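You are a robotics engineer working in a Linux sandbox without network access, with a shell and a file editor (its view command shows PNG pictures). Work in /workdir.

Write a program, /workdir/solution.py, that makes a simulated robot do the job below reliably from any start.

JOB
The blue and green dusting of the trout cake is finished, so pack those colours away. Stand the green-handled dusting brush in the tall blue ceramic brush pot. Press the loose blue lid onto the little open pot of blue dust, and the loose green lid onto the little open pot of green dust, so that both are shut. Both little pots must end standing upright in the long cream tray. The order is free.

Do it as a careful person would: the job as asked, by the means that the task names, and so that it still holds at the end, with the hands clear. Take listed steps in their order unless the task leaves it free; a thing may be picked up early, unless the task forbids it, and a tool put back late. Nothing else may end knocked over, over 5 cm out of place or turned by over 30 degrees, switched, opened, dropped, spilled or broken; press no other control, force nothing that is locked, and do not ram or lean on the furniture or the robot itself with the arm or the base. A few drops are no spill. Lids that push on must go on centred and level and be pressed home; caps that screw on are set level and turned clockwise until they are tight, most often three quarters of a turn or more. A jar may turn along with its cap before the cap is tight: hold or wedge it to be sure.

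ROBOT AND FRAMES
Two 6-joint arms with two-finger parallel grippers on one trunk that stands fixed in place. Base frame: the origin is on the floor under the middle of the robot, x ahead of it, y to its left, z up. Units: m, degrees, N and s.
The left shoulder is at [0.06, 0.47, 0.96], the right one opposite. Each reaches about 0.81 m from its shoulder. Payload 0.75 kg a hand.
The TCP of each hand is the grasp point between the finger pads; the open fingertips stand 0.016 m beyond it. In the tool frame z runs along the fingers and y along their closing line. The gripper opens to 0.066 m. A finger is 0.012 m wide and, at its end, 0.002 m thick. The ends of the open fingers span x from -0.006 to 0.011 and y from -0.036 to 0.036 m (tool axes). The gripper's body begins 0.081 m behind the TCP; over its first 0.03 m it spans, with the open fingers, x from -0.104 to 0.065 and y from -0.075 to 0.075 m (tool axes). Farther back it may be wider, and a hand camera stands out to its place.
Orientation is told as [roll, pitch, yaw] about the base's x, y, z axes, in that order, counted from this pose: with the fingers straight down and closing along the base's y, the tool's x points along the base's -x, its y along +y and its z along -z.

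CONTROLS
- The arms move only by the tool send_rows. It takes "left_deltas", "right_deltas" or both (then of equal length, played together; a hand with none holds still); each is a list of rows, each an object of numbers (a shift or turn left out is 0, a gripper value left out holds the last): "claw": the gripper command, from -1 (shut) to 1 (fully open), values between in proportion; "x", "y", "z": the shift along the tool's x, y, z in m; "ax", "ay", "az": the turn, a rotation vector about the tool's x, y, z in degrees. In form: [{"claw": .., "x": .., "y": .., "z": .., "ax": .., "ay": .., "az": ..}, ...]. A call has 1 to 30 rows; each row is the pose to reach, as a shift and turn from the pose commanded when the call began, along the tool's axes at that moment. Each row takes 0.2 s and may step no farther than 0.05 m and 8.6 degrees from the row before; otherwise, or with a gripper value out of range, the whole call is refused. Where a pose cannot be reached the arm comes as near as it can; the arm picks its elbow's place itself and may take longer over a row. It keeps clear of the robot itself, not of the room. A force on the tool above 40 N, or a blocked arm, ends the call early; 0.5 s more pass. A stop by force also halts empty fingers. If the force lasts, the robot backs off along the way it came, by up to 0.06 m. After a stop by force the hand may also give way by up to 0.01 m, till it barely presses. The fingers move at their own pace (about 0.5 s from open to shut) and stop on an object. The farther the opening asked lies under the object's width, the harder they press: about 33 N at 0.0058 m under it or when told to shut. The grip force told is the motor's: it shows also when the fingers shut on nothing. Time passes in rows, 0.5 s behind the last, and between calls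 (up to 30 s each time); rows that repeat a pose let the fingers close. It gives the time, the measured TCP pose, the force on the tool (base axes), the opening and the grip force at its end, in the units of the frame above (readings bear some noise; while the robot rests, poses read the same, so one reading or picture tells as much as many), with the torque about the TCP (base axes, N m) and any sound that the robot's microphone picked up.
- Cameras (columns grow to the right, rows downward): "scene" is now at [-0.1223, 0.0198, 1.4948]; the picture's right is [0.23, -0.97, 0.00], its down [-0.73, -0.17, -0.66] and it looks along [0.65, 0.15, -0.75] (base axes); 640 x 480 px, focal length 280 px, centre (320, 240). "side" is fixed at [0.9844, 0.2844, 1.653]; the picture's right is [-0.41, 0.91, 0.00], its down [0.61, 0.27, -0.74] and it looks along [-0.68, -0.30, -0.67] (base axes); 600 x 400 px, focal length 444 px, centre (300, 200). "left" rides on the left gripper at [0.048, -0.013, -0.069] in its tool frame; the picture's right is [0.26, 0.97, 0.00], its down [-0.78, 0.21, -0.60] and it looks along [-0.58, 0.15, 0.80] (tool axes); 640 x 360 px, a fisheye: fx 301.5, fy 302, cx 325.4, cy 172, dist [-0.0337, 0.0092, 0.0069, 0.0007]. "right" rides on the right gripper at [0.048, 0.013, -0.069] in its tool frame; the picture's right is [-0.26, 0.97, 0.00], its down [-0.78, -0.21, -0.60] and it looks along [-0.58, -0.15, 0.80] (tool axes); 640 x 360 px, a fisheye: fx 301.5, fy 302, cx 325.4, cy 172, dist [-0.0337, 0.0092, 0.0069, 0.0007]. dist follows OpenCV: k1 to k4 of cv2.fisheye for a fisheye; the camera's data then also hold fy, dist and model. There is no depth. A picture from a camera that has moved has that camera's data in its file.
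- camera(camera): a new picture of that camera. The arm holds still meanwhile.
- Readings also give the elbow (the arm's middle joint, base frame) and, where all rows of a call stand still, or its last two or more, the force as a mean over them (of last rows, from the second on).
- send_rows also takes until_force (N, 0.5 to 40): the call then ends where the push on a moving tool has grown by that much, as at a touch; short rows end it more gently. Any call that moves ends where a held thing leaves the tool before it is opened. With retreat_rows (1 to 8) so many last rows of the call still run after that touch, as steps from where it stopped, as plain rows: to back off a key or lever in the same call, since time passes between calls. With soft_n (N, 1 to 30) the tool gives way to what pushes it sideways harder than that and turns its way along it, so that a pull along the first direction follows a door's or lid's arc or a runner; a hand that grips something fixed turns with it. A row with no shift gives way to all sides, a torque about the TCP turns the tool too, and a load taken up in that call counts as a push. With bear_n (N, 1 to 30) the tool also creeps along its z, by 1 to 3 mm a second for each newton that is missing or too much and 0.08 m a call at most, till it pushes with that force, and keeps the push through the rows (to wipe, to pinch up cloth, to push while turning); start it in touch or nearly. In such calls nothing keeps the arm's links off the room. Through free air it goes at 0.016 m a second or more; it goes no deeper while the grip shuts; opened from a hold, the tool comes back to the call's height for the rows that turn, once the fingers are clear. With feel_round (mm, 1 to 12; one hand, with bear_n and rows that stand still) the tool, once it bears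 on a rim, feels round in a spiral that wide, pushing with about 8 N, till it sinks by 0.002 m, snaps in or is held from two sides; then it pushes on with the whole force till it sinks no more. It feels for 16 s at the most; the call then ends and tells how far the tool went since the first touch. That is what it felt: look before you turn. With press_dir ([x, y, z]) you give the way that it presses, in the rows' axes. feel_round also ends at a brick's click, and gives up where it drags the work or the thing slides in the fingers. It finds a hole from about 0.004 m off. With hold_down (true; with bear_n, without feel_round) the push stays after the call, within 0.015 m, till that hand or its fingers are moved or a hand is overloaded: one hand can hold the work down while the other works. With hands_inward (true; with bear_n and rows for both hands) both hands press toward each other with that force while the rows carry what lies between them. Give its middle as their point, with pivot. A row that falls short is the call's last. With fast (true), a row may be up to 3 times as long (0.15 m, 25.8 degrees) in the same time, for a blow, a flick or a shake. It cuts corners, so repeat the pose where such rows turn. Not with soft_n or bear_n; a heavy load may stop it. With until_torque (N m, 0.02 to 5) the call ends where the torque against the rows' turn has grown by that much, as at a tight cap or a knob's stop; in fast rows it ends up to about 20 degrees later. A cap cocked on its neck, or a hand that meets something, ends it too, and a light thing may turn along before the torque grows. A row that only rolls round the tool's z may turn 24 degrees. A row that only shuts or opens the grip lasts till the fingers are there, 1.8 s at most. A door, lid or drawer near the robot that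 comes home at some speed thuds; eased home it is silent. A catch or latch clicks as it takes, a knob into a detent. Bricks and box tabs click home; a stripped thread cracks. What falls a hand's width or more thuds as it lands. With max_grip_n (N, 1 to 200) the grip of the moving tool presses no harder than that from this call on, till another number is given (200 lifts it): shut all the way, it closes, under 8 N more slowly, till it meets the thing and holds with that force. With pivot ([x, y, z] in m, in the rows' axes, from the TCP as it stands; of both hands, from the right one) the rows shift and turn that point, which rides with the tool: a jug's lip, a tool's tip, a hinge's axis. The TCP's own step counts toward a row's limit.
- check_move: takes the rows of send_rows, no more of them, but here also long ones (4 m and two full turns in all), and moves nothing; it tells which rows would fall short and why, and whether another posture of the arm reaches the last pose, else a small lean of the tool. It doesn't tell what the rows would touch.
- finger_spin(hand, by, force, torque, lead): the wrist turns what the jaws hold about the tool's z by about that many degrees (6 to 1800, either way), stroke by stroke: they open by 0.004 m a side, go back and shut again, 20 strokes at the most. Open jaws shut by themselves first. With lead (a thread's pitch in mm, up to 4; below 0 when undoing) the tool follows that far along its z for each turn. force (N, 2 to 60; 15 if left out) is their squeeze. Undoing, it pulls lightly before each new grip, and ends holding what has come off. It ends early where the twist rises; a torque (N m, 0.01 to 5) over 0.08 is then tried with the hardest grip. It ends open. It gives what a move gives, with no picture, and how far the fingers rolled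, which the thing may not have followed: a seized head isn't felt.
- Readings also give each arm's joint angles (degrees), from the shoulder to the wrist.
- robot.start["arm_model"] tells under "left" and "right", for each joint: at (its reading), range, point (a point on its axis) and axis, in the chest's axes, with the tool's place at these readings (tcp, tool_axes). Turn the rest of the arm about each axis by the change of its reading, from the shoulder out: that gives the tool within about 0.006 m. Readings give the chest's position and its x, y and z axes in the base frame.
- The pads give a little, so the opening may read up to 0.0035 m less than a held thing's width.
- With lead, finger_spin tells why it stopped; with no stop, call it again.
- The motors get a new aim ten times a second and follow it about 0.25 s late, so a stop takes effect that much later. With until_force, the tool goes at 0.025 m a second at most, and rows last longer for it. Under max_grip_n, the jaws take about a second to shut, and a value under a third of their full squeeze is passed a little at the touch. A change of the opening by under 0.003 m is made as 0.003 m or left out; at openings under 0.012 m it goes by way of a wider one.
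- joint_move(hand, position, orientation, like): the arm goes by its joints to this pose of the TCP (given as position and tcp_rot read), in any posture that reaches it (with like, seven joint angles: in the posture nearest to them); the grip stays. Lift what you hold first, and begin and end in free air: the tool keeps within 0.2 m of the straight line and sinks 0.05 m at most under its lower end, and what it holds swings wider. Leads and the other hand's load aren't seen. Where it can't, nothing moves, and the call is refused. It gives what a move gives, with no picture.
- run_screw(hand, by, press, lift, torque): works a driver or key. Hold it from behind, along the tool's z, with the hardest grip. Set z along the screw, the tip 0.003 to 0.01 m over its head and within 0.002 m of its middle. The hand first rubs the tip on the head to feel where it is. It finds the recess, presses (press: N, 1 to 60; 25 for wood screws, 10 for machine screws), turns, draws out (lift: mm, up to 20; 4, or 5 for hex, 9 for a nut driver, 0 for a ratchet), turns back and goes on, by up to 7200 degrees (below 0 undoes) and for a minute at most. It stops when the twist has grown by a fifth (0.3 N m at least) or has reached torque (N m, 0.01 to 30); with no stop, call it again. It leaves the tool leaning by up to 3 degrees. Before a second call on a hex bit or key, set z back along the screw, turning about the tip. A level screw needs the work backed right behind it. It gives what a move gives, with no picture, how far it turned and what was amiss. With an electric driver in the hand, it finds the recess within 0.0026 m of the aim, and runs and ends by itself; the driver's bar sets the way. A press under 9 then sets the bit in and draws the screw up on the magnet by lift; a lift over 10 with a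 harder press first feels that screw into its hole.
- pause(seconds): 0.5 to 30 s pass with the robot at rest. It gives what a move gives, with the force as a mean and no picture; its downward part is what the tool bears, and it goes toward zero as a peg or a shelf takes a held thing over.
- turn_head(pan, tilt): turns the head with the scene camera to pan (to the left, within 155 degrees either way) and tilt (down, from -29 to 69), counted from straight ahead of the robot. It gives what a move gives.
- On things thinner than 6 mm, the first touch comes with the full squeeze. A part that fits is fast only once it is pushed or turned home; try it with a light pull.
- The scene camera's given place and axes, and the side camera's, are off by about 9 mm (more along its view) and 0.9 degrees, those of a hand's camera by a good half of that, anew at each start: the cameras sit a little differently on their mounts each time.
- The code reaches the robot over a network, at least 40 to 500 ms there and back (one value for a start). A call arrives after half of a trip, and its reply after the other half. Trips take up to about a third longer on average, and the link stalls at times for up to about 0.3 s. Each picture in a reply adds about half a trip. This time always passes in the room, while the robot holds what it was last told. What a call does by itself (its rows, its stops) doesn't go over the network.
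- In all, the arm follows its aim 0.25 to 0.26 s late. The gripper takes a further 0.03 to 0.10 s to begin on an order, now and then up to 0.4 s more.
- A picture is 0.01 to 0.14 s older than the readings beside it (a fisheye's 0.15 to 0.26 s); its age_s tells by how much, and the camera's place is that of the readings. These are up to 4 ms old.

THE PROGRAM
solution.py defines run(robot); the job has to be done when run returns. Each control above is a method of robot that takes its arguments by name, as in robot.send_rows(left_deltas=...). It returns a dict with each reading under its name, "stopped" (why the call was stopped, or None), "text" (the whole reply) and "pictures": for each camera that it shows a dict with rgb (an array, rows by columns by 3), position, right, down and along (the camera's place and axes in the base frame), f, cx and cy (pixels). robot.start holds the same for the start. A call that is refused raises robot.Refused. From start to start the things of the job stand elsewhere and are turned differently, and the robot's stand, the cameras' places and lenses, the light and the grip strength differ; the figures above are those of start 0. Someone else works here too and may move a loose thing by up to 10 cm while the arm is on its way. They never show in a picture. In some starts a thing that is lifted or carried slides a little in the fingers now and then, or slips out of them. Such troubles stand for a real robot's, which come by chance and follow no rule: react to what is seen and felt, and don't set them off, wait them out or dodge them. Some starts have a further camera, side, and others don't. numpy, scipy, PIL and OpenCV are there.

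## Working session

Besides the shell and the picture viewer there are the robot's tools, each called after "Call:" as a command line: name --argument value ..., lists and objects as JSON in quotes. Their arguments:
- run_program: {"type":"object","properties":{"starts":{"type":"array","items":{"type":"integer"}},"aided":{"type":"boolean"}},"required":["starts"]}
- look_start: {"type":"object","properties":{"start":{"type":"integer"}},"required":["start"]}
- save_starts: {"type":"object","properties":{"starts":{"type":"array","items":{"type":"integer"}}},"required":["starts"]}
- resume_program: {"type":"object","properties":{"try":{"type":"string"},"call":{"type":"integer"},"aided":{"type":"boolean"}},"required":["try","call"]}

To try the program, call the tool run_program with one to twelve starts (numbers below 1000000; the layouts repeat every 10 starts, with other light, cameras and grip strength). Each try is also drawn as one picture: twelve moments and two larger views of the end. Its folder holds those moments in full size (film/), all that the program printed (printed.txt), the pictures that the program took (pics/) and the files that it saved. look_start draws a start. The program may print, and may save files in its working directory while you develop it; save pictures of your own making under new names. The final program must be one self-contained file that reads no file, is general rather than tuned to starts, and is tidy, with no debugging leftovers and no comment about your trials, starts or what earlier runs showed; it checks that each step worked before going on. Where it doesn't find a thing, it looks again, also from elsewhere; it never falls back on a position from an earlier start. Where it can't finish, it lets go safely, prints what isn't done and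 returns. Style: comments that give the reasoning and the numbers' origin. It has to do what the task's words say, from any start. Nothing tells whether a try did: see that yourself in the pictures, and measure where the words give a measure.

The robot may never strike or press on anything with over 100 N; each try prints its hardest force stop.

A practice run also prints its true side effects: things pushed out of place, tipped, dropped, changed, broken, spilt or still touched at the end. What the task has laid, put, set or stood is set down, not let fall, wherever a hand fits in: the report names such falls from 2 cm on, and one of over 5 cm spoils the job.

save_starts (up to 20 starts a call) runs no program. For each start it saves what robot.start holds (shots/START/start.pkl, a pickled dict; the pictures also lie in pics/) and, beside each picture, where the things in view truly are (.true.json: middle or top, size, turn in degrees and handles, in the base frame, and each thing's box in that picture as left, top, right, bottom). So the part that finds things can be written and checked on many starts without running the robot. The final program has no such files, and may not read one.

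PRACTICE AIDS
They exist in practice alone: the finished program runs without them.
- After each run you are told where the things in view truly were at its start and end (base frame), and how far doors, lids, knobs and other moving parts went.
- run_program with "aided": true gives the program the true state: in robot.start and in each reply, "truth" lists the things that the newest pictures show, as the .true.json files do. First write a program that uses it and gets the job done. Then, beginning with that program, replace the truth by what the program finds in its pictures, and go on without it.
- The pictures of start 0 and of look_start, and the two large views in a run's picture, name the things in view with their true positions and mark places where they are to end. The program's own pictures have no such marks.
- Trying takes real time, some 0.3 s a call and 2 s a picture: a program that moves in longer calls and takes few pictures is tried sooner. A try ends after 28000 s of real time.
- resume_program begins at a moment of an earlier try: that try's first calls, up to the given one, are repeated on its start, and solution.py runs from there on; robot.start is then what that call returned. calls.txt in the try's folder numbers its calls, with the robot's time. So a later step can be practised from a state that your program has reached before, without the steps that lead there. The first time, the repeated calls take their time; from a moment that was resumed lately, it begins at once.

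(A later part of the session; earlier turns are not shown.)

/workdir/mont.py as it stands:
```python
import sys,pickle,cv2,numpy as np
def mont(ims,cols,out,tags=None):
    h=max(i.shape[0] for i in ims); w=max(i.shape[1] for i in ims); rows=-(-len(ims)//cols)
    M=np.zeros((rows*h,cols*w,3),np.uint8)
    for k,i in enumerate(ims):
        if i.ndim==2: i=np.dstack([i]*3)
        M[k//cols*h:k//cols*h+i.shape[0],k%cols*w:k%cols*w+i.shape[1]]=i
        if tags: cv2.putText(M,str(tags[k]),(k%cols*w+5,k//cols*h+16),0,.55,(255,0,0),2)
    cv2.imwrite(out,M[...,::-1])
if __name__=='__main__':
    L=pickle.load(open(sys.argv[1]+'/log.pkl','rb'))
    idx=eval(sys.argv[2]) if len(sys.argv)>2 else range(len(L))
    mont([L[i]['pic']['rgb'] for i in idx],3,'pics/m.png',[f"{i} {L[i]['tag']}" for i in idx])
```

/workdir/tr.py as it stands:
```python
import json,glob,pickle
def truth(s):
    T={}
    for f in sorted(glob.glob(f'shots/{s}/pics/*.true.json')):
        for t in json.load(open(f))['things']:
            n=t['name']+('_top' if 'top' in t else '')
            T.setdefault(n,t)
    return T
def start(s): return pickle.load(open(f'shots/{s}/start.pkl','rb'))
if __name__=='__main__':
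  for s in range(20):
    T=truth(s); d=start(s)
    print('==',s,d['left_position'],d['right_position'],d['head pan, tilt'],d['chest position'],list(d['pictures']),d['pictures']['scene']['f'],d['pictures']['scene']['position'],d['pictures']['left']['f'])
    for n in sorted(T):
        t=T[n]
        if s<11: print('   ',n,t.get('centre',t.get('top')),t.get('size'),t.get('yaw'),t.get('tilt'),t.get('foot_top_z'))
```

```bash
cd /workdir && cat src/d_small.py src/f_bench.py
```

```text
# ---------------------------------------------------------------------------- lids and little pots

# The things' sizes, measured in close-ups.
BOARD_HEIGHT = 0.049                       # the cake board's top, on its turntable, over the worktop
LID_RADIUS, LID_HEIGHT = 0.017, 0.0052
DISC_RADIUS, DISC_HEIGHT = 0.0119, 0.0025  # the coloured disc in the clear lid
POT_RADIUS, POT_HEIGHT = 0.0155, 0.0285
DUST_HEIGHT = 0.011
SHUT_LID = 0.0248                          # a shut lid's lower edge over the pot's foot
BLUENESS = {"blue": 1, "green": -1}        # the green is an olive, so it lacks blue; board and cake do not

# A score is 1 where a thing shows all round with the contrast that it has in dull light; those contrasts
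# are the divisors in the scoring functions. Glare or a finger may take over half of that away.
SHOWS = 0.35
FITS = 0.55  # share of an outline's edges; another round thing of that size can match up to half of them


def tint(log, colour):
    return BLUENESS[colour] * (log[..., 2] - log[..., 1])


def lid_scores(view, colour, feet):
    """How well (0 to 1) a lid's disc over each foot point is set off from its rim, in shade and in tint."""
    spokes, centres = ring(16), feet + UP * DISC_HEIGHT
    inner, outer = (sample(view.log, view.project(centres[..., None, :] + spokes * (DISC_RADIUS + d)))
                    for d in (-0.0016, 0.0016))
    shade = np.clip((outer - inner).mean(-1) / 0.12, -1, 1).mean(-1)
    hue = np.clip(tint(inner - outer, colour) / 0.07, -1, 1).mean(-1)
    return np.minimum(shade, hue).clip(0) * view.sees(centres)


def pot_scores(view, colour, feet):
    """How much (0 to 1) dark dust of this colour stands out over each foot point."""
    # Points well inside the dust, on its surface and under it, against a ring 10 mm outside the pot.
    dust = np.r_[ring(6) * 0.008, [[0, 0, 0]], ring(4) * 0.007 - UP * 0.007] + UP * DUST_HEIGHT
    inside = sample(view.log, view.project(feet[..., None, :] + dust))
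    around = np.median(sample(view.log, view.project(feet[..., None, :] + ring(8) * 0.026 + UP * 0.008)), -2)
    dark = np.clip((around.mean(-1)[..., None] - inside.mean(-1) - 0.3) / 0.6, 0, 1).mean(-1)
    hue = np.clip(tint(inside, colour) / 0.3, -1, 1).mean(-1)
    return np.sqrt(dark * hue.clip(0)) * view.sees(feet + UP * DUST_HEIGHT)


def shut_pot_scores(view, colour, feet):
    return (pot_scores(view, colour, feet) + lid_scores(view, colour, feet + UP * SHUT_LID)) / 2


def rate(scores, views, colour, places):
    """Each place's score in the views that show it best: glare or a finger spoils some."""
    return np.sort([scores(view, colour, places) for view in views], axis=0)[len(views) // 3:][-3:].mean(0)


def search(scores, views, colour, grid, weights=1):
    """The best of these places, and its weighted score."""
    places = grid.reshape(-1, 3)
    total = rate(scores, views, colour, places) * weights
    return places[total.argmax()], total.max()


def arc(radius, height, first, last, count):
    return np.c_[np.full(count, radius), np.full(count, height), np.linspace(first, last, count)]


# Edges where a round thing is darker than what lies outside it, measured in close-ups:
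# rows of radius, height over its foot, and degrees round from the side that faces the camera.
LID_OUTLINE = np.r_[arc(DISC_RADIUS, 0.00176, -85, 85, 18), arc(DISC_RADIUS, 0.00334, 95, 265, 18),
                    arc(0.01626, 0.00035, -80, 80, 16), arc(0.01626, 0.00464, 100, 260, 16)]
POT_OUTLINE = np.r_[np.linspace([0.01355, 0.004, -90], [0.01397, 0.018, -90], 10),
                    np.linspace([0.01355, 0.004, 90], [0.01397, 0.018, 90], 10), arc(0.0134, 0.0002, -55, 55, 14),
                    arc(0.01207, 0.00147, -45, 45, 12), arc(POT_RADIUS, 0.02785, 90, 270, 16)]
SHUT_POT_OUTLINE = np.r_[POT_OUTLINE[POT_OUTLINE[:, 1] < 0.015], LID_OUTLINE + [0, SHUT_LID, 0]]


def outline_points(view, outline, foot, axes=np.eye(3), wider=0.0):
    """An outline's points in the room, turned to face this camera."""
    camera, angle, radius = (view.place - foot) @ axes, np.radians(outline[:, 2]), outline[:, 0] + wider
    # From near by, the flanks lie less than a quarter turn round.
    angle += np.radians(bearing(camera)) - np.sin(angle) * np.arcsin(POT_RADIUS / max(apart(camera, 0), 0.025))
    return foot + np.c_[radius * np.cos(angle), radius * np.sin(angle), outline[:, 1]] @ axes.T


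def outline_pixels(view, outline, foot, axes=np.eye(3)):
    """The same in the picture, with normals that point outwards."""
    pixels = view.project(outline_points(view, outline, foot, axes))
    return pixels, unit(view.project(outline_points(view, outline, foot, axes, 0.0005)) - pixels)


def fit_outline(views, outline, colour, foot, leeway, height=0.0002, tilt=0.001):
    """Fit a round thing near foot to its edges. Returns its foot and the share of edges that agree.

    leeway is how far to search sideways; height (m) and tilt (radians) are the sigmas of those.
    """
    greys = [view.log.mean(2) - tint(view.log, colour) for view in views]  # tint tells it from its shadow
    # First try every place out to two sigmas, in steps of about 2 px, so as not to settle on a wrong edge.
    rises = np.arange(-round(2000 * height), round(2000 * height) + 1) / 1000
    shifts = (square_grid(np.zeros(3), leeway, 0.0007)[..., None, :] + rises[:, None] * UP).reshape(-1, 1, 3)
    contrast = 0
    for view, grey in zip(views, greys):
        _, normals = outline_pixels(view, outline, foot)
        pixels = view.project(outline_points(view, outline, foot) + shifts)
        rise = sample(grey, pixels + 1.5 * normals) - sample(grey, pixels - 1.5 * normals)
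        contrast += (np.arcsinh(rise / 0.05) * sample(view.clear, pixels, cv2.BORDER_CONSTANT)).sum(1)

    def pose(x):
        return foot + x[:3] / 1000, Rot.from_rotvec([x[3], x[4], 0]).as_matrix()

    def off_edge(x, found):
        return np.concatenate([((view.project(outline_points(view, outline, *pose(x))) - edges) * normals).sum(1)[good]
                               for view, (edges, normals, good) in zip(views, found)])

    def misses(x, found, sigma):
        # Neighbouring points share their errors, so each counts for a third.
        return np.r_[tamed(off_edge(x, found) / sigma) / 3, x / [20, 20, height * 1000, tilt, tilt]]

    x = np.r_[shifts[contrast.argmax(), 0] * 1000, 0, 0]
    for reach in (2, 1.5):
        found, in_sight = [], 0
        for view, grey in zip(views, greys):
            pixels, normals = outline_pixels(view, outline, *pose(x))
            edges, rise = rising_edges(grey, pixels, normals, reach)
            seen = view.sees(outline_points(view, outline, *pose(x)))
            found.append((edges, normals, seen & (rise > 0.04)))  # less is grain
            in_sight += seen.sum()
        x = least_squares(misses, x, args=(found, reach / 2.5), x_scale=[1, 1, 1, 0.05, 0.05], max_nfev=15).x
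    return pose(x)[0], (abs(off_edge(x, found)) < 1).sum() / max(in_sight, 30)


# ---------------------------------------------------------------------------- what one arm knows of the bench

# Poses round the little pots from which the arm is calibrated: m ahead, left and over the
# worktop, then yaw and lean. They differ in every joint, so that each offset shows.
SURVEY = [(-0.20, 0.00, 0.26, 0, 0), (-0.26, 0.05, 0.28, -10, -8), (-0.16, 0.10, 0.22, -30, 10),
          (-0.13, 0.06, 0.19, -20, 22), (-0.16, 0.00, 0.19, 0, 30), (-0.13, -0.07, 0.19, 25, 22),
          (-0.18, -0.12, 0.22, 35, 5), (-0.26, -0.06, 0.19, 10, 20), (-0.17, 0.00, 0.19, 0, 0)]
PARKED = np.array([0.24, 0.0, 0.2])  # from the shoulder: clear of the bench and out of the head's view
PARTLY_SHOWS = 0.25                  # the score of a tray or jar that is half hidden


def hand_points(opening, camera_side):
    """Points on the hand, from the fingertips in tool axes, as measured in the head's pictures of it."""
    fingers = [(x, y, -back) for back in np.arange(0, 0.05, 0.008)
               for x, y in ((-0.009 - 0.36 * back, 0.002), (-0.004, 0.002 + 0.3 * back),
                            (0.001 + 0.2 * back, 0.002 + 0.44 * back), (0.001 + 0.2 * back, 0))]
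    fingers += itertools.product((-0.036, 0.024), (0.008, 0.029), [-0.07])
    rail = itertools.product((-0.032, 0.019), np.linspace(-0.078, 0.078, 9), (-0.091, -0.117))
    camera = [(x, y * camera_side, z) for x, z in ((0.059, -0.102), (0.046, -0.089)) for y in (0.002, 0.028)]
    bracket = itertools.product((-0.07, -0.11), (-0.026, 0.026), (-0.11, -0.16))
    wrist = [spoke * 0.048 - UP * back for spoke in ring(8) for back in (0.17, 0.22)]
    return np.array([(x, side * (opening / 2 + y), z) for x, y, z in fingers for side in (-1, 1)]
                    + [*rail, *camera, *bracket, *wrist])


class Small:
    """A lid or a little pot: how it looks, and where its foot was last seen."""

    def __init__(self, colour, kind, foot):
        self.colour, self.foot = colour, foot
        self.seen = self.stowed = False
        self.become(kind)

    def become(self, kind):
        self.kind = kind
        self.scores, self.outline, self.radius, self.height = {
            "lid": (lid_scores, LID_OUTLINE, LID_RADIUS, LID_HEIGHT),
            "open pot": (pot_scores, POT_OUTLINE, POT_RADIUS, POT_HEIGHT),
            "shut pot": (shut_pot_scores, SHUT_POT_OUTLINE, LID_RADIUS, SHUT_LID + LID_HEIGHT)}[kind]

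    def fit(self, views, *start):
        return fit_outline(views, self.outline, self.colour, *start)

    def __str__(self):
        return f"the {self.colour} {self.kind}"


class Bench:
    """Where things are, as one arm's own camera sees them; and ways among them."""

    def __init__(self, arm, spot, jar, earlier):
        """spot and jar are rough places of the little pots and the jar; earlier is the last Bench, if any."""
        self.arm = arm
        self.top = TOP_GUESS
        self.board = self.tray = None
        self.brush_up = bool(earlier) and earlier.brush_up
        self.jar = Block(at_height(jar, self.top + JAR_HEIGHT), radius=JAR_RADIUS)
        self.pots = {colour: Small(colour, earlier.pots[colour].kind if earlier else "open pot", spot)
                     for colour in BLUENESS}
        self.lids = {colour: Small(colour, "lid", spot) for colour, pot in self.pots.items() if pot.kind == "open pot"}
        self.load = np.zeros((0, 3))  # points on what the hand holds, like hand_points
        self.survey_views = self.survey(spot)

    def survey(self, spot):
        """Calibrate the arm and get a first idea of where everything is. Returns the pictures."""
        arm, ahead = self.arm, self.arm.towards(spot)
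        fingers, views = [], []
        for *place, yaw, lean in SURVEY:
            self.visit(at_height(spot, self.top) + turn(UP, ahead) @ place, hand_axes(ahead + yaw, lean))
            if not views:
                for opening in (0.02, 0.045, OPEN):
                    arm.grip(opening)
                    fingers.append(arm.look())
            views.append(arm.look())
        views += self.overview(self.jar.top, 0.15) + self.overview((self.jar.top + spot) / 2, 0.1)
        calibrate_mount(arm, fingers + views[2::2])
        for view in views:
            mask_fingers(arm, view)
        self.top = calibrate_joints(arm, views)
        print('top', self.top, arm.side, np.degrees(arm.offsets).round(1), arm.mount.round(1)) #dev
        self.find_board(views, spot)
        self.sight_jar(views, 0.1)
        self.sight_tray(views, spot, 0.25)
        for thing in [*self.pots.values(), *self.lids.values()]:
            foot, score = self.spot_small(thing, views, spot, 0.2)
            if score > SHOWS:
                thing.foot, thing.seen = foot, True
        return views

    # Room to move

    def blocks(self, ignored=()):
        """All that the hand must keep clear of."""
        blocks = [Block(UP * self.top, size=(4, 4)), self.jar]
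        if self.brush_up:  # it may lean any way, as far as the jar's mouth lets it
            blocks.append(Block(at_height(self.jar.top, self.top + BRUSH_LENGTH), radius=0.08))
        if self.board:
            # The trout's body lies along the middle of its board and is 0.08 m high.
            blocks += [self.board, Block(self.board.top + UP * 0.08, self.board.yaw, (0.18, 0), 0.06)]
        if self.tray:  # its four walls
            for axis, size in ((0, (0, TRAY_SIZE[1])), (1, (TRAY_SIZE[0], 0))):
                wall = self.tray.axes[:, axis] * (self.tray.half[axis] - 0.003)
                blocks += [Block(self.tray.top + side * wall, self.tray.yaw, size, 0.003) for side in (-1, 1)]
        return blocks + [Block(thing.foot + UP * thing.height, radius=thing.radius)
                         for thing in [*self.pots.values(), *self.lids.values()] if thing.seen and thing not in ignored]

    def clearance(self, poses, opening=None, ignored=()):
        """The least distance to anything at each (tip, axes): of the hand as it is, or of an empty one this open."""
        own = hand_points(opening or self.arm.opening, self.arm.camera_side)
        own = own if opening else np.r_[own, self.load]
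        points = np.array([tip + own @ axes.T for tip, axes, *_ in poses])
        return np.min([block.distance(points) for block in self.blocks(ignored)], axis=(0, 2))

    def on_surface(self, points):
        """The points, set on the board, the tray's floor or the worktop."""
        z = self.top + (TRAY_FLOOR * (self.tray.beside(points) < 0) if self.tray else 0)
        z = np.where(self.board.beside(points) < 0, self.board.top[2], z)
        return points * [1, 1, 0] + UP * z[..., None]

    def travel(self, tip, axes):
        """Go to a pose by the lowest way that is clear, so that what slips has not far to fall."""
        arm = self.arm
        goal = arm.solve(tip, axes)
        if goal is None:
            raise Trouble(f"{np.round(tip, 3)} is out of the {arm.side} arm's reach")
        rooms = self.clearance([(arm.tip, arm.axes), (tip, axes)])
        low, high = sorted([arm.tip[2], tip[2]])
        for z in np.r_[low, high + np.arange(0, 0.2, 0.015)]:
            over_start, over_goal = arm.raised(arm.joints, max(z - arm.tip[2], 0)), arm.raised(goal, max(z - tip[2], 0))
            path = arm.swing(over_start, over_goal, 0.015)
            # Clear means by 10 mm, or by as much as at the way's tighter end.
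            if self.clearance([arm.true_pose(joints) for joints in path]).min() > min(0.01, *rooms - 0.001):
                break
        stops = [arm.joints, over_start, over_goal, goal]
        legs = [arm.swing(a, b, 0.025) for a, b in zip(stops, stops[1:]) if (a != b).any()]
        arm.follow(sum(legs, []), learn=True)

    def clear_over(self, tip, axes, room):
        """The lowest place over tip where the hand has that much room."""
        while self.clearance([(tip, axes)])[0] < room:
            tip = tip + UP * 0.005
        return tip

    def visit(self, tip, axes, nearest=None):
        """Go near a pose for a look: higher if things below need that, leaning and drawn back if the reach does.

        The picture ends 0.02 m behind the fingers' line, so they lean only while the nearest point
        to be shown stays in it.
        """
        for _ in range(100):
            tip = self.clear_over(tip, axes, 0.02)
            if self.arm.solve(tip, axes) is not None:
                break
            leaning = turn(axes[:, 1], -2) @ axes
            if nearest is not None and (nearest - tip) @ leaning[:, 0] < 0.02 and lean_of(leaning) < 41:
                axes = leaning
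            else:
                easy = self.arm.shoulder + turn(UP, self.arm.towards(tip)) @ PARKED
                tip = tip + unit(at_height(easy, min(easy[2], tip[2])) - tip) * 0.01
        self.travel(tip, axes)

    def withdraw(self):
        self.visit(self.arm.shoulder + PARKED, FINGERS_DOWN)

    # Looking

    def overview(self, spot, half):
        """Pictures from above of all within half of a spot; the fingers hide another part in each."""
        views = []
        for side in (-1, 0, 1):
            yaw = self.arm.towards(spot) + 25 * side
            self.visit(spot + turn(UP, yaw) @ [-0.1 - half / 2, -half / 2 * side, 0.12 + half / 2], hand_axes(yaw, 0),
                       spot - heading(yaw) * half)
            views.append(self.arm.look())
        return views

    def close_ups(self, spot, half=0.02):
        """The same from near by and from far round the spot, since the lamp glares in one direction."""
        views = []
        for aside in (-25, 5, 35):
            yaw = self.arm.towards(spot) + aside
            tip = spot + (UP - heading(yaw) * 2 / 3) * (0.055 + half)  # the spot then shows just ahead of the fingers
            self.visit(tip, hand_axes(yaw, 12), spot - heading(yaw) * half)
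            views.append(self.arm.look())
        return views

    def find_board(self, views, spot):
        """Coarsely, since its far edges may seem to lie a centimetre off. The spot lies on it."""
        grid = square_grid(at_height(spot, self.top + BOARD_HEIGHT), 0.56, 0.008)
        self.board, score = find_rectangle(views, grid, BOARD_SIZE, allowed=apart(grid, spot) < 0.33)
        print('board', mm(self.board.top), self.board.yaw, round(score, 2)) #dev
        if score < 0.15:  # the trout, the painted water and the picture's edge hide most of its outline
            raise Trouble("the cake board was not found")
        self.follow_board(views, spot)

    def follow_board(self, views, near):
        """Its turntable turns at the lightest touch, about a point 0.05 m from its middle."""
        grid = square_grid(at_height((near + self.board.top) / 2, self.board.top[2]), 0.27, 0.003)
        board, score = find_rectangle(views, grid, BOARD_SIZE, yaws=self.board.yaw + np.arange(-12, 13, 1.5),
                                      allowed=apart(grid, self.board.top) < 0.016)
        print('board', mm(board.top), board.yaw, round(score, 2)) #dev
        if score > 0.12:  # one corner in sight is enough
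            self.board = board

    def spot_small(self, thing, views, near, half):
        """The likeliest foot of a small thing within half of a place, and its score."""
        grid = self.on_surface(square_grid(near, half, 0.002).reshape(-1, 3))
        weights = 1.0 * (self.jar.beside(grid) > 0.01)
        for pot in self.pots.values():
            if pot.seen and pot is not thing:
                # A lid may have slipped onto a pot. That counts less, since bare dust looks much like its disc.
                atop = (apart(grid, pot.foot) < POT_RADIUS) & (thing.kind == "lid")
                grid[atop, 2] = pot.foot[2] + pot.height - 0.0015
                weights *= np.where(atop, 0.65, apart(grid, pot.foot) > 0.027)
        foot, score = search(thing.scores, views, thing.colour, grid, weights)
        print('  spot', thing, half, mm(foot), round(score, 2)) #dev
        return foot, score

    def sight(self, thing, views, near, level=None):
        """Find a small thing near a place in close pictures, at a level if that is known. Tells whether it is there."""
        foot, score = self.spot_small(thing, views, near, 0.03)
        # The spot may be off by the dust's radius, and a surface's height by 1 mm.
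        foot, share = thing.fit(views, at_height(foot, level or foot[2]), 0.013, 0.0002 if level else 0.001)
        print('  fit', thing, mm(foot), round(share, 2), 'view', views[0].n) #dev
        if score > SHOWS and share > FITS:
            thing.foot, thing.seen = foot, True
            return True
        return False

    def locate(self, thing):
        """Look closely where a small thing was last seen; then as far as someone may move it, then farther."""
        near = thing.foot
        for half in (0, 0.15, 0.3):
            if half:
                near, _ = self.spot_small(thing, self.overview(thing.foot, half), thing.foot, half)
            if self.sight(thing, self.close_ups(near), near):
                return
            thing.seen = False
        raise Trouble(f"{thing} was not found")

    def sight_tray(self, views, near, half):
        """Much of it lies under the board, so another place must show clearly better than the known one."""
        grid, blocks = square_grid(at_height(near, self.top + TRAY_HEIGHT), half + 0.13, 0.003), [self.board, self.jar]
        tray, score = find_rectangle(views, grid, TRAY_SIZE, True, blocks, allowed=apart(grid, near) < half)
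        print('tray', mm(tray.top), tray.yaw, round(score, 2), 'view', views[0].n) #dev
        if self.tray:
            known, its_score = find_rectangle(views, grid, TRAY_SIZE, True, blocks, self.tray.yaw + np.arange(-2, 3, 2),
                                              apart(grid, self.tray.top) < 0.007)
            print('  known', mm(known.top), known.yaw, round(its_score, 2)) #dev
            # The part in sight can look alike for a tray turned crosswise, so that needs the larger lead.
            if its_score * (1.2 if abs(wrapped(tray.yaw - known.yaw, 180)) < 45 else 1.5) > score:
                tray, score = known, 1.5 * its_score
        if score > PARTLY_SHOWS:
            self.tray = tray
        return score > PARTLY_SHOWS

    def tray_floor(self):
        """Places on the tray's floor that the board does not overhang, and the room round a pot at each."""
        places = square_grid(np.zeros(3), 0.1, 0.006).reshape(-1, 3) @ self.tray.axes.T
        places = places + at_height(self.tray.top, self.top + TRAY_FLOOR)
        # The tray's wall takes up 4 mm, and the board's edge is known to 2 mm.
        rooms = np.minimum(-self.tray.beside(places) - 0.004, self.board.beside(places) - 0.002) - LID_RADIUS
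        if rooms.max() < 0.002:
            raise Trouble("the board covers the tray")
        return places[rooms >= 0.002], rooms[rooms >= 0.002]

    def locate_tray(self):
        """Look for the tray, ever wider. Returns the pictures that show it."""
        near = self.tray_floor()[0].mean(0) if self.tray else self.pots["blue"].foot
        views = self.close_ups(near, 0.125)
        for half in (0.18, 0.3):
            self.follow_board(views, near)
            if self.sight_tray(views, near, half):
                return views
            views = views + self.overview(near, half)
        raise Trouble("the tray was not found")

    def spot_jar(self, views, half, least=PARTLY_SHOWS):
        """The jar's foot, or None if it does not show within half of where it was."""
        foot, _ = search(jar_scores, views, None, square_grid(at_height(self.jar.top, self.top), half, 0.005))
        grid = square_grid(foot, 0.012, 0.001).reshape(-1, 3)
        scores = rate(jar_scores, views, None, grid)
        print('jar', mm(grid[scores >= 0.85 * scores.max()].mean(0)), round(scores.max(), 2), 'view', views[0].n) #dev
        return grid[scores >= 0.85 * scores.max()].mean(0) if scores.max() > least else None  # the peak is flat

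    def sight_jar(self, views, half):
        foot = self.spot_jar(views, half)
        if foot is not None:
            self.jar.top = foot + UP * JAR_HEIGHT
        return foot is not None

    def locate_jar(self):
        """Look for the jar, ever wider. Returns the pictures that show it."""
        for half in (0.15, 0.35):
            views = self.overview(self.jar.top - UP * JAR_HEIGHT / 2, half)
            if self.sight_jar(views, half):
                return views
        raise Trouble("the brush pot was not found")
```

```bash
cd /workdir && cat p1.py; echo ------; cat p4.py; echo -----; cat off.py; echo ----; cat ed.py; cat mk
```

```text
from off import *
import builtins
_p=builtins.print
def layout(s):
    T=truth(s); g=lambda n:np.array(T[n].get('centre',T[n].get('top'))); o=at_height(g('blue dust pot'),0); R=turn(UP,bearing(g('green dust pot')-o)-113.3)
    return dict(o=o,yaw=bearing(R[:,0]),tray=(at_height(g('pot tray_top'),0)-o)@R,tyaw=T['pot tray_top']['yaw']-bearing(R[:,0]),jar=(at_height(g('brush pot'),0)-o)@R,brush=(at_height(g('dusting brush'),0)-o)@R,byaw=T['dusting brush']['yaw']-bearing(R[:,0]),top=g('blue dust pot')[2]-.0625)
ST=start(0); ARMS=[Arm(Fake(ST),s,ST) for s in('left','right')]
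def make(L,arm):
    R=turn(UP,L['yaw']); W=lambda p,z:at_height(L['o']+R@np.r_[p[:2],0],L['top']+z)
    p=Packer.__new__(Packer); p.arm=arm; p.top=L['top']; p.brush_up=False; p.load=np.zeros((0,3))
    p.jar=Block(W(L['jar'],JAR_HEIGHT),radius=JAR_RADIUS); p.board=Block(W([.011,.237],.048),114+L['yaw'],BOARD_SIZE); p.tray=Block(W(L['tray'],.014),L['tyaw']+L['yaw'],TRAY_SIZE)
    p.lids={'green':Small('green','lid',W([-.088,.119],.048)),'blue':Small('blue','lid',W([.022,.048],.048))}
    p.pots={'green':Small('green','open pot',W([-.037,.086],.048)),'blue':Small('blue','open pot',W([0,0],.048))}
    for t in [*p.lids.values(),*p.pots.values()]: t.seen=True
    p.bristles=L['byaw']+L['yaw']+90; p.grip=W(L['brush'],0)+heading(p.bristles)*.0225
    return p
def job(p):
    out=[]
    lean=lambda a:int(round(np.degrees(np.arccos(-a[2,2]))))
    for c in('green','blue'):
        lid,pot=p.lids[c],p.pots[c]
        try:
            a,b=p.plan_lid(lid,pot); out.append(('L',lean(a),int(wrapped(bearing(a[:,1])-p.board.yaw)),mm(p.clearance([(lid.foot+UP*.01,a)],AJAR,[lid])[0])))
        except Trouble: out.append('FAIL lid '+c)
        lid.seen=False; pot.become('shut pot')
        try:
            pl,a,b=p.plan_stow(pot); pot.foot=pl; pl=pl+UP*POT_GRIP
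            out.append(('S',lean(a),mm(p.clearance([(pl,b)],AJAR,[pot])[0]),int(1e3*apart(pl,p.arm.shoulder)),int(1e3*(min(-p.tray.beside(pl)-.004,p.board.beside(pl)-.002)-LID_RADIUS))))
        except Trouble: out.append('FAIL stow '+c)
    try: out.append(p.plan_brush(p.grip,p.bristles)[0])
    except Trouble: out.append('FAIL brush')
    return out
def pick(L): return min(ARMS,key=lambda a:apart(L['o']+turn(UP,L['yaw'])@[-.018,.043,0],a.shoulder))
def draw(p):
    im=np.full((400,400,3),255,np.uint8); c=p.tray.top; f=lambda P:(200-(np.array(P)-c)[...,1::-1]*800)
    poly(im,f(corners(p.board)),(0,0,0)); poly(im,f(corners(p.tray)),(200,150,0)); poly(im,f(p.jar.top+ring(20)*.035),(0,0,255)); poly(im,f([c,p.arm.shoulder]),(255,0,0))
    for k,t in p.pots.items(): poly(im,f(t.foot+ring(20)*.017),(0,160,0) if k=='green' else (0,0,255))
    return im
LS={s:layout(s) for s in (0,1,2,3,4,5,15,6,7,8,48,9)}; LS[38]=dict(LS[8],o=np.array([.577,-.051,0]),top=.89); LS[37]=dict(LS[7],top=.91)
def quiet(f,*a):
    builtins.print=lambda *a:None
    try: return f(*a)
    finally: builtins.print=_p
if __name__=='__main__':
    ims=[]
    for s,L in LS.items():
        p=make(L,pick(L)); t=time.time(); o=quiet(job,p); print(s,*o,round(time.time()-t)); ims.append(draw(p))
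        if len(sys.argv)>1: print('    ',round(L['yaw']),mm(L['tray'])[:2],round(L['tyaw']%180),mm(L['jar'])[:2],mm(L['brush'])[:2],round(L['byaw']))
    mont(ims,5,'pics/m.png')
------
from p1 import *
os_=[L['o'] for L in LS.values()]
ims=[]
for k in range(int(sys.argv[1]),int(sys.argv[2])):
    r=np.random.default_rng(k)
    while True:
        L=dict(LS[0],o=os_[r.integers(len(os_))]+[*r.uniform(-.03,.03,2),0],yaw=r.uniform(-8,8),tray=np.array([r.uniform(-.11,.04),r.uniform(-.1,-.025),0]),tyaw=r.uniform(0,180),top=r.uniform(.888,.912))
        if r.random()<.3: L['jar']=np.array([r.uniform(-.24,-.15),r.uniform(-.19,-.12),0])
        p=make(L,pick(L))
        if p.board.beside(p.tray.top)>-.005 and p.tray.beside(p.jar.top)>.04: break
    o=quiet(job,p); f=[x for x in o if isinstance(x,str)]
    S=[x for x in o if x[0]=='S']
    if f or min(x[2] for x in S)<2 or max(x[1] for x in o[:-1])>50:
        q=make(L,[a for a in ARMS if a is not p.arm][0])
        print(k,p.arm.side,mm(L['o'])[:2],*o,'| other:',[x for x in quiet(job,q) if isinstance(x,str)] if f else '',flush=True)
        if f: cv2.imwrite(f'pics/f{k}.png',draw(p)[...,::-1])
-----
import glob,pickle,time,sys
exec(''.join(open(f).read() for f in sorted(glob.glob('/workdir/src/*.py'))))
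from mont import mont
from tr import truth,start
np.set_printoptions(precision=4,suppress=True,linewidth=200)
class Fake:
    def __init__(s,st): s.start=st
    def camera(s,camera): return {'pictures':{camera:s.pic}}
def old(s,side,idx):
    r=Fake(start(s)); a=Arm(r,side); L=pickle.load(open(f'runs/004_start{s}/log.pkl','rb')); V=[]
    for i in idx:
        l=L[i]; a.read({side+'_joint angles':l['q'],side+'_position':l['p'],side+'_tcp_rot':Rot.from_matrix(l['R']@FINGERS_DOWN).as_euler('xyz',degrees=True),side+'_gripper_width':l['w'],side+'_force':[0,0,0]}); r.pic=l['pic']; V.append(a.look())
    return a,V
def ortho(v,c,half,step):
    G=square_grid(c,half,step)[::-1,::-1]; return sample(v.rgb,v.project(G))*v.sees(G)[...,None]
def poly(im,uv,col,s=1,closed=True):
    cv2.polylines(im,[np.round(((uv+.5)*s-.5)*16).astype(np.int32)],closed,col,1,cv2.LINE_AA,4)
def dots(im,uv,col,s=1,r=1):
    for u in np.reshape(uv,(-1,2)): cv2.circle(im,tuple(int(x) for x in np.clip(np.round((u+.5)*s-.5),-9,9999)),r,col,-1)
def crop(v,X,half=60,s=4,draw=()):
    c=np.round(v.project(X)).astype(int); im=cv2.warpAffine(v.rgb,np.float32([[s,0,(half-c[0])*s+(s-1)/2],[0,s,(half-c[1])*s+(s-1)/2]]),(int(2*half*s),)*2,flags=cv2.INTER_CUBIC)
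    for P,col in draw: dots(im,v.project(P)-c+half,col,s)
    return np.ascontiguousarray(im[::-1,::-1])
def load(d):
    L,st=pickle.load(open(d+'/log.pkl','rb')); r=Fake(st); arms={s:Arm(r,s,st) for s in('left','right')}; V=[]
    for n,l in enumerate(L):
        if l['side'] in arms:
            a=arms[l['side']]; last=[k for k in L if k['side']==l['side']][-1]; a.offsets=np.r_[last['offsets'],0,0][:8]; a.mount=last['mount']; a.flange=last.get('flange',np.zeros(6)); a.joints=l['joints']; a.opening=l['opening']; r.pic=l['pic']; v=a.look(); v.arm=a; v.tip=a.tip; v.tool=a.axes
        else: v=View(l['pic'])
        v.tag=l['tag']; v.n=n; v.side=l['side']; v.time=l.get('time'); v.truth=l.get('truth'); V.append(v)
    return V
def lastrun(s=None): return sorted(glob.glob('/workdir/runs/*_start'+('*' if s is None else str(s))))[-1]
S10=[10,1,12,3,14,15,6,7,8,9]
def sv(s):
    d=f'/workdir/runs/015_start{s}'; V=load(d); return V[0],V[3:],float(open(d+'/printed.txt').read().split()[1])
def alltruth(V):
    T={}
    for v in V:
        for t in (v.truth if isinstance(v.truth,list) else v.truth['things']): T.setdefault(t['name'],t)
    return T
def mm(x): return (np.asarray(x)*1e3).round(1).tolist()
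def corners(b): return b.top+np.array([[1,1,0],[1,-1,0],[-1,-1,0],[-1,1,0]])*np.r_[b.half,0]@b.axes.T
import os
def sv(s):
    d=f'/workdir/runs/015_start{s}'; V=load(d); a=V[3].arm
    if not os.path.exists(d+'/cal.pkl'):
        H=V[1:12]; calibrate_mount(a,H[:3]+H[4::2]); top=calibrate_joints(a,H[2:]); pickle.dump((a.mount,a.offsets,a.flange,top),open(d+'/cal.pkl','wb'))
    a.mount,a.offsets,a.flange,top=pickle.load(open(d+'/cal.pkl','rb'))
    for v in V[3:]: v.clear[:]=1; mask_fingers(a,v); a.locate(v)
    return V[0],V[3:],top
View.rays=lambda s,p:s.own_rays(p)@s.axes.T
----
def sub(f,*pairs):
    f=__import__('glob').glob('/workdir/src/'+f+'_*.py')[0] if len(f)==1 else f
    s=open(f).read()
    for a,b in zip(pairs[::2],pairs[1::2]):
        if isinstance(a,tuple):
            i=s.index(a[0]); j=s.index(a[1],i) if a[1] else len(s); s=s[:i]+b+s[j:]
        else:
            assert s.count(a)==1,(f,a,s.count(a)); s=s.replace(a,b)
    open(f,'w').write(s)
#!/bin/bash
# ./mk [exp.py] : dev build ; ./mk final : clean build (drops lines that end in #dev)
cd /workdir
if [ "$1" = final ]; then cat src/*.py | grep -v '#dev$' > solution.py; else cat src/*.py $1 dev.py > solution.py; fi
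python3 -m py_compile solution.py && wc -l solution.py
```

```bash
cd /workdir && cut -c1-200 runs/033_start95/dev.txt | grep -v '^  ' | head -120
```

```text
head jar [372.0, -12.0, 900.0] 0.37
head blue [576.0, 180.0, 949.0] 0.67
head green [528.0, 264.0, 949.0] 0.58
top 0.8924588588998507 left [ 0.   0.  -0.3 -0.   1.4 -0.5  0.2  0.1] [-3.6  4.7  2.3  0.5  0.3 -0.2]
board [552.0, 406.0, 941.5] 122.0 0.5
board [552.0, 410.0, 941.5] 121.625 0.36
jar [356.9, -20.6, 892.5] 0.8 view 6
tray [618.0, 108.0, 906.5] 147.0 0.5 view 6
== shut green 83.1
take the green lid [0.4, 0.3, 0.0] 0.85 view 27
down t 135.7 [2.1, -0.2, -0.2] D [-0.0, -0.0, -0.4, 0.0, -0.0, 0.2] F [-9.0, 4.0, 3.0] w 0.041 0.1
grip t 137.5 [0.0, 0.0, 0.0] D [-0.0, -0.0, -0.4, 0.1, 0.1, 0.2] F [-0.0, -0.0, 6.0] w 0.0326 32.5
held [1.2, 0.0, -0.3] [-1.4, 0.0, 0.2] 0.66 lean 10 view 28
held [-1.4, 0.0, 0.2] [-0.9, -0.2, 0.0] 0.73 lean 12 view 29
over 2 slide 0.4 [2.5, 0.9, -20.9]
seat t 150.9 [0.9, 0.4, 1.1] D [-0.2, -0.1, -0.8, 0.4, 0.0, -0.1] F [-18.0, 8.0, -3.0] w 0.0326 33.1
push rise 26.1 t 153.2 [1.4, 0.5, 1.0] D [0.0, 0.2, -0.3, 0.0, 0.2, -0.1] F [2.0, -1.0, 9.0] w 0.0326 32.9
press 8 t 155.5 [-0.0, -0.0, -0.2] D [-0.0, 0.7, -0.2, 0.1, 0.2, -0.0] F [-6.0, 3.0, 8.0] w 0.0326 33.0
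press 14 t 157.8 [-0.0, -0.2, -0.4] D [-0.0, 1.3, 0.3, 0.1, 0.2, -0.1] F [1.0, -1.0, 16.0] w 0.0326 33.0
press 20 t 160.2 [-0.0, 0.3, -1.4] D [0.1, 1.9, 0.4, -0.0, 0.6, 0.0] F [6.0, -3.0, 23.0] w 0.0326 32.7 heard: snap
== stow green 167.7
board [556.7, 411.2, 941.5] 122.75 0.26
tray [618.4, 109.3, 906.5] 146.0 0.62 view 31
plan [631.6, 85.9, 896.5] [7.3, 24.5] [38]
take the green shut pot [0.6, -0.1, -0.0] 0.83 view 37
down t 209.7 [-0.1, -0.0, 21.4] D [-0.2, -0.1, -0.3, 0.5, 0.1, -0.5] F [2.0, -1.0, 6.0] w 0.041 0.0
grip t 211.4 [0.0, 0.0, 0.0] D [-0.1, -0.0, -0.3, -0.3, 0.1, 0.2] F [-4.0, 0.0, 3.0] w 0.0326 33.2
held [13.1, 0.0, 16.9] [13.3, -0.0, 16.6] 0.82 lean 38 view 38
set t 224.7 [0.7, -0.2, 1.3] D [0.0, -0.2, -0.4, 0.2, 0.0, -0.0] F [-7.0, 5.0, 4.0] w 0.0326 33.3
== shut blue 242.3
take the blue lid [0.3, 0.1, 0.0] 0.85 view 48
down t 280.3 [1.7, -0.7, -0.0] D [0.0, -0.1, -0.6, -0.1, 0.0, 0.3] F [-9.0, 4.0, 3.0] w 0.0407 0.5
grip t 282.0 [0.0, 0.0, 0.0] D [0.0, -0.1, -0.5, 0.1, -0.0, 0.2] F [-10.0, 5.0, 3.0] w 0.032 32.9
held [1.5, 0.0, -0.6] [0.8, -0.1, -0.3] 0.84 lean 22 view 49
held [0.8, -0.1, -0.3] [1.0, -0.2, -0.5] 0.85 lean 24 view 50
over 3 slide 0.0 [2.1, 0.8, -18.8]
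seat t 297.2 [-0.3, 0.1, 1.3] D [-0.1, -0.0, -0.9, 0.2, 0.3, -0.0] F [-21.0, 12.0, -4.0] w 0.032 32.5
push rise 25.7 t 299.5 [0.3, 0.1, 1.1] D [0.0, 0.2, -0.4, 0.0, 0.4, 0.1] F [3.0, -2.0, 9.0] w 0.032 33.4
press 8 t 301.8 [-0.3, 0.1, -0.3] D [0.0, 0.7, -0.1, 0.1, 0.2, 0.1] F [-15.0, 9.0, 4.0] w 0.032 32.9
press 14 t 304.0 [-0.3, -0.1, -0.5] D [0.0, 1.5, 0.2, -0.1, 0.5, 0.1] F [-9.0, 5.0, 11.0] w 0.032 32.9
press 20 t 306.3 [-0.8, -0.7, -1.7] D [-0.0, 2.3, 0.3, 0.0, 0.9, 0.1] F [2.0, -0.0, 19.0] w 0.032 32.8 heard: snap
== stow blue 313.6
board [557.3, 411.4, 941.5] 122.75 0.22
tray [617.8, 108.7, 906.5] 147.0 0.52 view 53
plan [683.2, 66.2, 896.5] [2.9, 8.5] [58]
take the blue shut pot [3.7, -0.7, -0.1] 0.73 view 59
Trouble: [0.58  0.174 0.963] is out of the left arm's reach.
== stow blue 358.0
board [557.3, 411.5, 941.5] 122.75 0.25
tray [620.3, 108.6, 906.5] 146.0 0.52 view 60
plan [676.6, 63.4, 896.5] [3.5, 14.5] [54]
Trouble: [0.58  0.174 0.992] is out of the left arm's reach.
== stow blue 398.3
board [555.1, 411.5, 941.5] 123.125 0.22
tray [619.0, 108.4, 906.5] 146.5 0.54 view 66
plan [682.4, 73.7, 896.5] [3.1, 14.5] [58]
take the blue shut pot [3.8, -0.7, -0.0] 0.69 view 72
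Trouble: [0.58  0.174 0.963] is out of the left arm's reach.
== stand_brush 443.9
jar [357.7, -21.1, 892.5] 0.83 view 73
in jar [np.int64(0), np.int64(0), np.int64(0)] view 73
jar [370.2, -0.3, 892.5] 0.7 view 76
brush [351.7, 17.7, 897.5] 99.0 0.92
brush [351.7, 17.7, 897.5] 99.0 0.92 view 77
plan brush (np.float64(0.047634804374885674), (1, 30))
jar [370.3, -0.4, 892.5] 0.7 view 80
handle [1 1 1 1 1 1 1 1 1 1 0 0 0 0 0 0 0 0 0 0 0]
down t 499.3 [0.9, 0.0, 1.4] D [-0.0, -0.1, -0.2, -0.0, -0.1, 0.1] F [-4.0, 4.0, 4.0] w 0.034 0.1
grip t 501.1 [0.0, 0.0, 0.0] D [-0.1, -0.1, -0.2, 0.2, -0.1, -0.3] F [-3.0, 4.0, 6.0] w 0.0095 32.9
plan brush (np.float64(0.047634804374885674), (1, 30))
jar [362.8, -1.5, 892.5] 0.43 view 82
in t 518.8 [0.1, -0.4, -0.2] D [0.2, -0.3, -0.0, -0.3, -0.1, 0.2] F [2.0, -4.0, 7.0] w 0.0095 33.2
jar [358.5, -21.9, 892.5] 0.57 view 84
in jar [np.int64(281), np.int64(509), np.int64(561)] view 84
== inspect_tray 538.8
board [556.6, 411.5, 941.5] 123.125 0.23
tray [618.0, 108.5, 906.5] 147.0 0.52 view 87
top 0.8935422004367832 left [ 0.  -0.1 -0.4 -0.   1.5 -0.5  0.1  0.1] [-3.6  4.7  2.3  0.5  0.3 -0.2]
board [552.0, 414.0, 942.5] 123.5 0.52
board [552.0, 411.0, 942.5] 123.5 0.36
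jar [356.2, -20.0, 893.5] 0.7 view 93
tray [618.0, 108.0, 907.5] 147.0 0.43 view 93
== stow green 631.7
board [554.6, 411.2, 942.5] 123.125 0.23
tray [617.1, 108.3, 907.5] 147.5 0.51 view 108
== stow blue 672.8
board [555.7, 411.3, 942.5] 123.125 0.23
tray [619.7, 108.5, 907.5] 146.5 0.53 view 114
plan [676.5, 63.8, 897.5] [3.0, 14.5] [54]
Trouble: [0.58  0.174 0.993] is out of the left arm's reach.
== stow blue 714.8
board [554.2, 411.5, 942.5] 123.5 0.23
tray [618.7, 108.6, 907.5] 146.5 0.54 view 120
plan [682.0, 73.9, 897.5] [2.8, 14.5] [58]
take the blue shut pot [5.0, -0.2, -0.1] 0.68 view 126
Trouble: the blue shut pot is not where it was.
== stow blue 760.8
board [556.0, 411.5, 942.5] 123.125 0.23
tray [617.8, 108.5, 907.5] 147.0 0.52 view 127
plan [683.2, 66.0, 897.5] [2.7, 8.5] [58]
take the blue shut pot [4.9, -0.5, -0.0] 0.72 view 133
Trouble: the blue shut pot is not where it was.
== stand_brush 808.1
jar [356.8, -20.3, 893.5] 0.69 view 134
in jar [np.int64(432), np.int64(520), np.int64(554)] view 134
== inspect_tray 823.3
board [556.6, 411.5, 942.5] 123.125 0.24
tray [620.3, 108.5, 907.5] 146.5 0.53 view 137
top 0.8929235799406534 left [ 0.   0.  -0.4 -0.1  1.5 -0.5  0.2  0. ] [-3.6  4.7  2.3  0.5  0.3 -0.2]
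board [552.0, 414.0, 941.9] 123.5 0.51
board [552.0, 411.0, 941.9] 123.5 0.36
jar [356.6, -20.3, 892.9] 0.69 view 143
tray [618.0, 108.0, 906.9] 147.0 0.43 view 143
== stow green 915.5
board [554.6, 411.2, 941.9] 123.125 0.23
tray [620.1, 108.3, 906.9] 146.5 0.52 view 158
== stow blue 956.4
board [553.7, 411.4, 941.9] 123.5 0.21
tray [618.8, 108.5, 906.9] 146.5 0.52 view 164
plan [682.2, 73.8, 896.9] [3.1, 14.5] [58]
```

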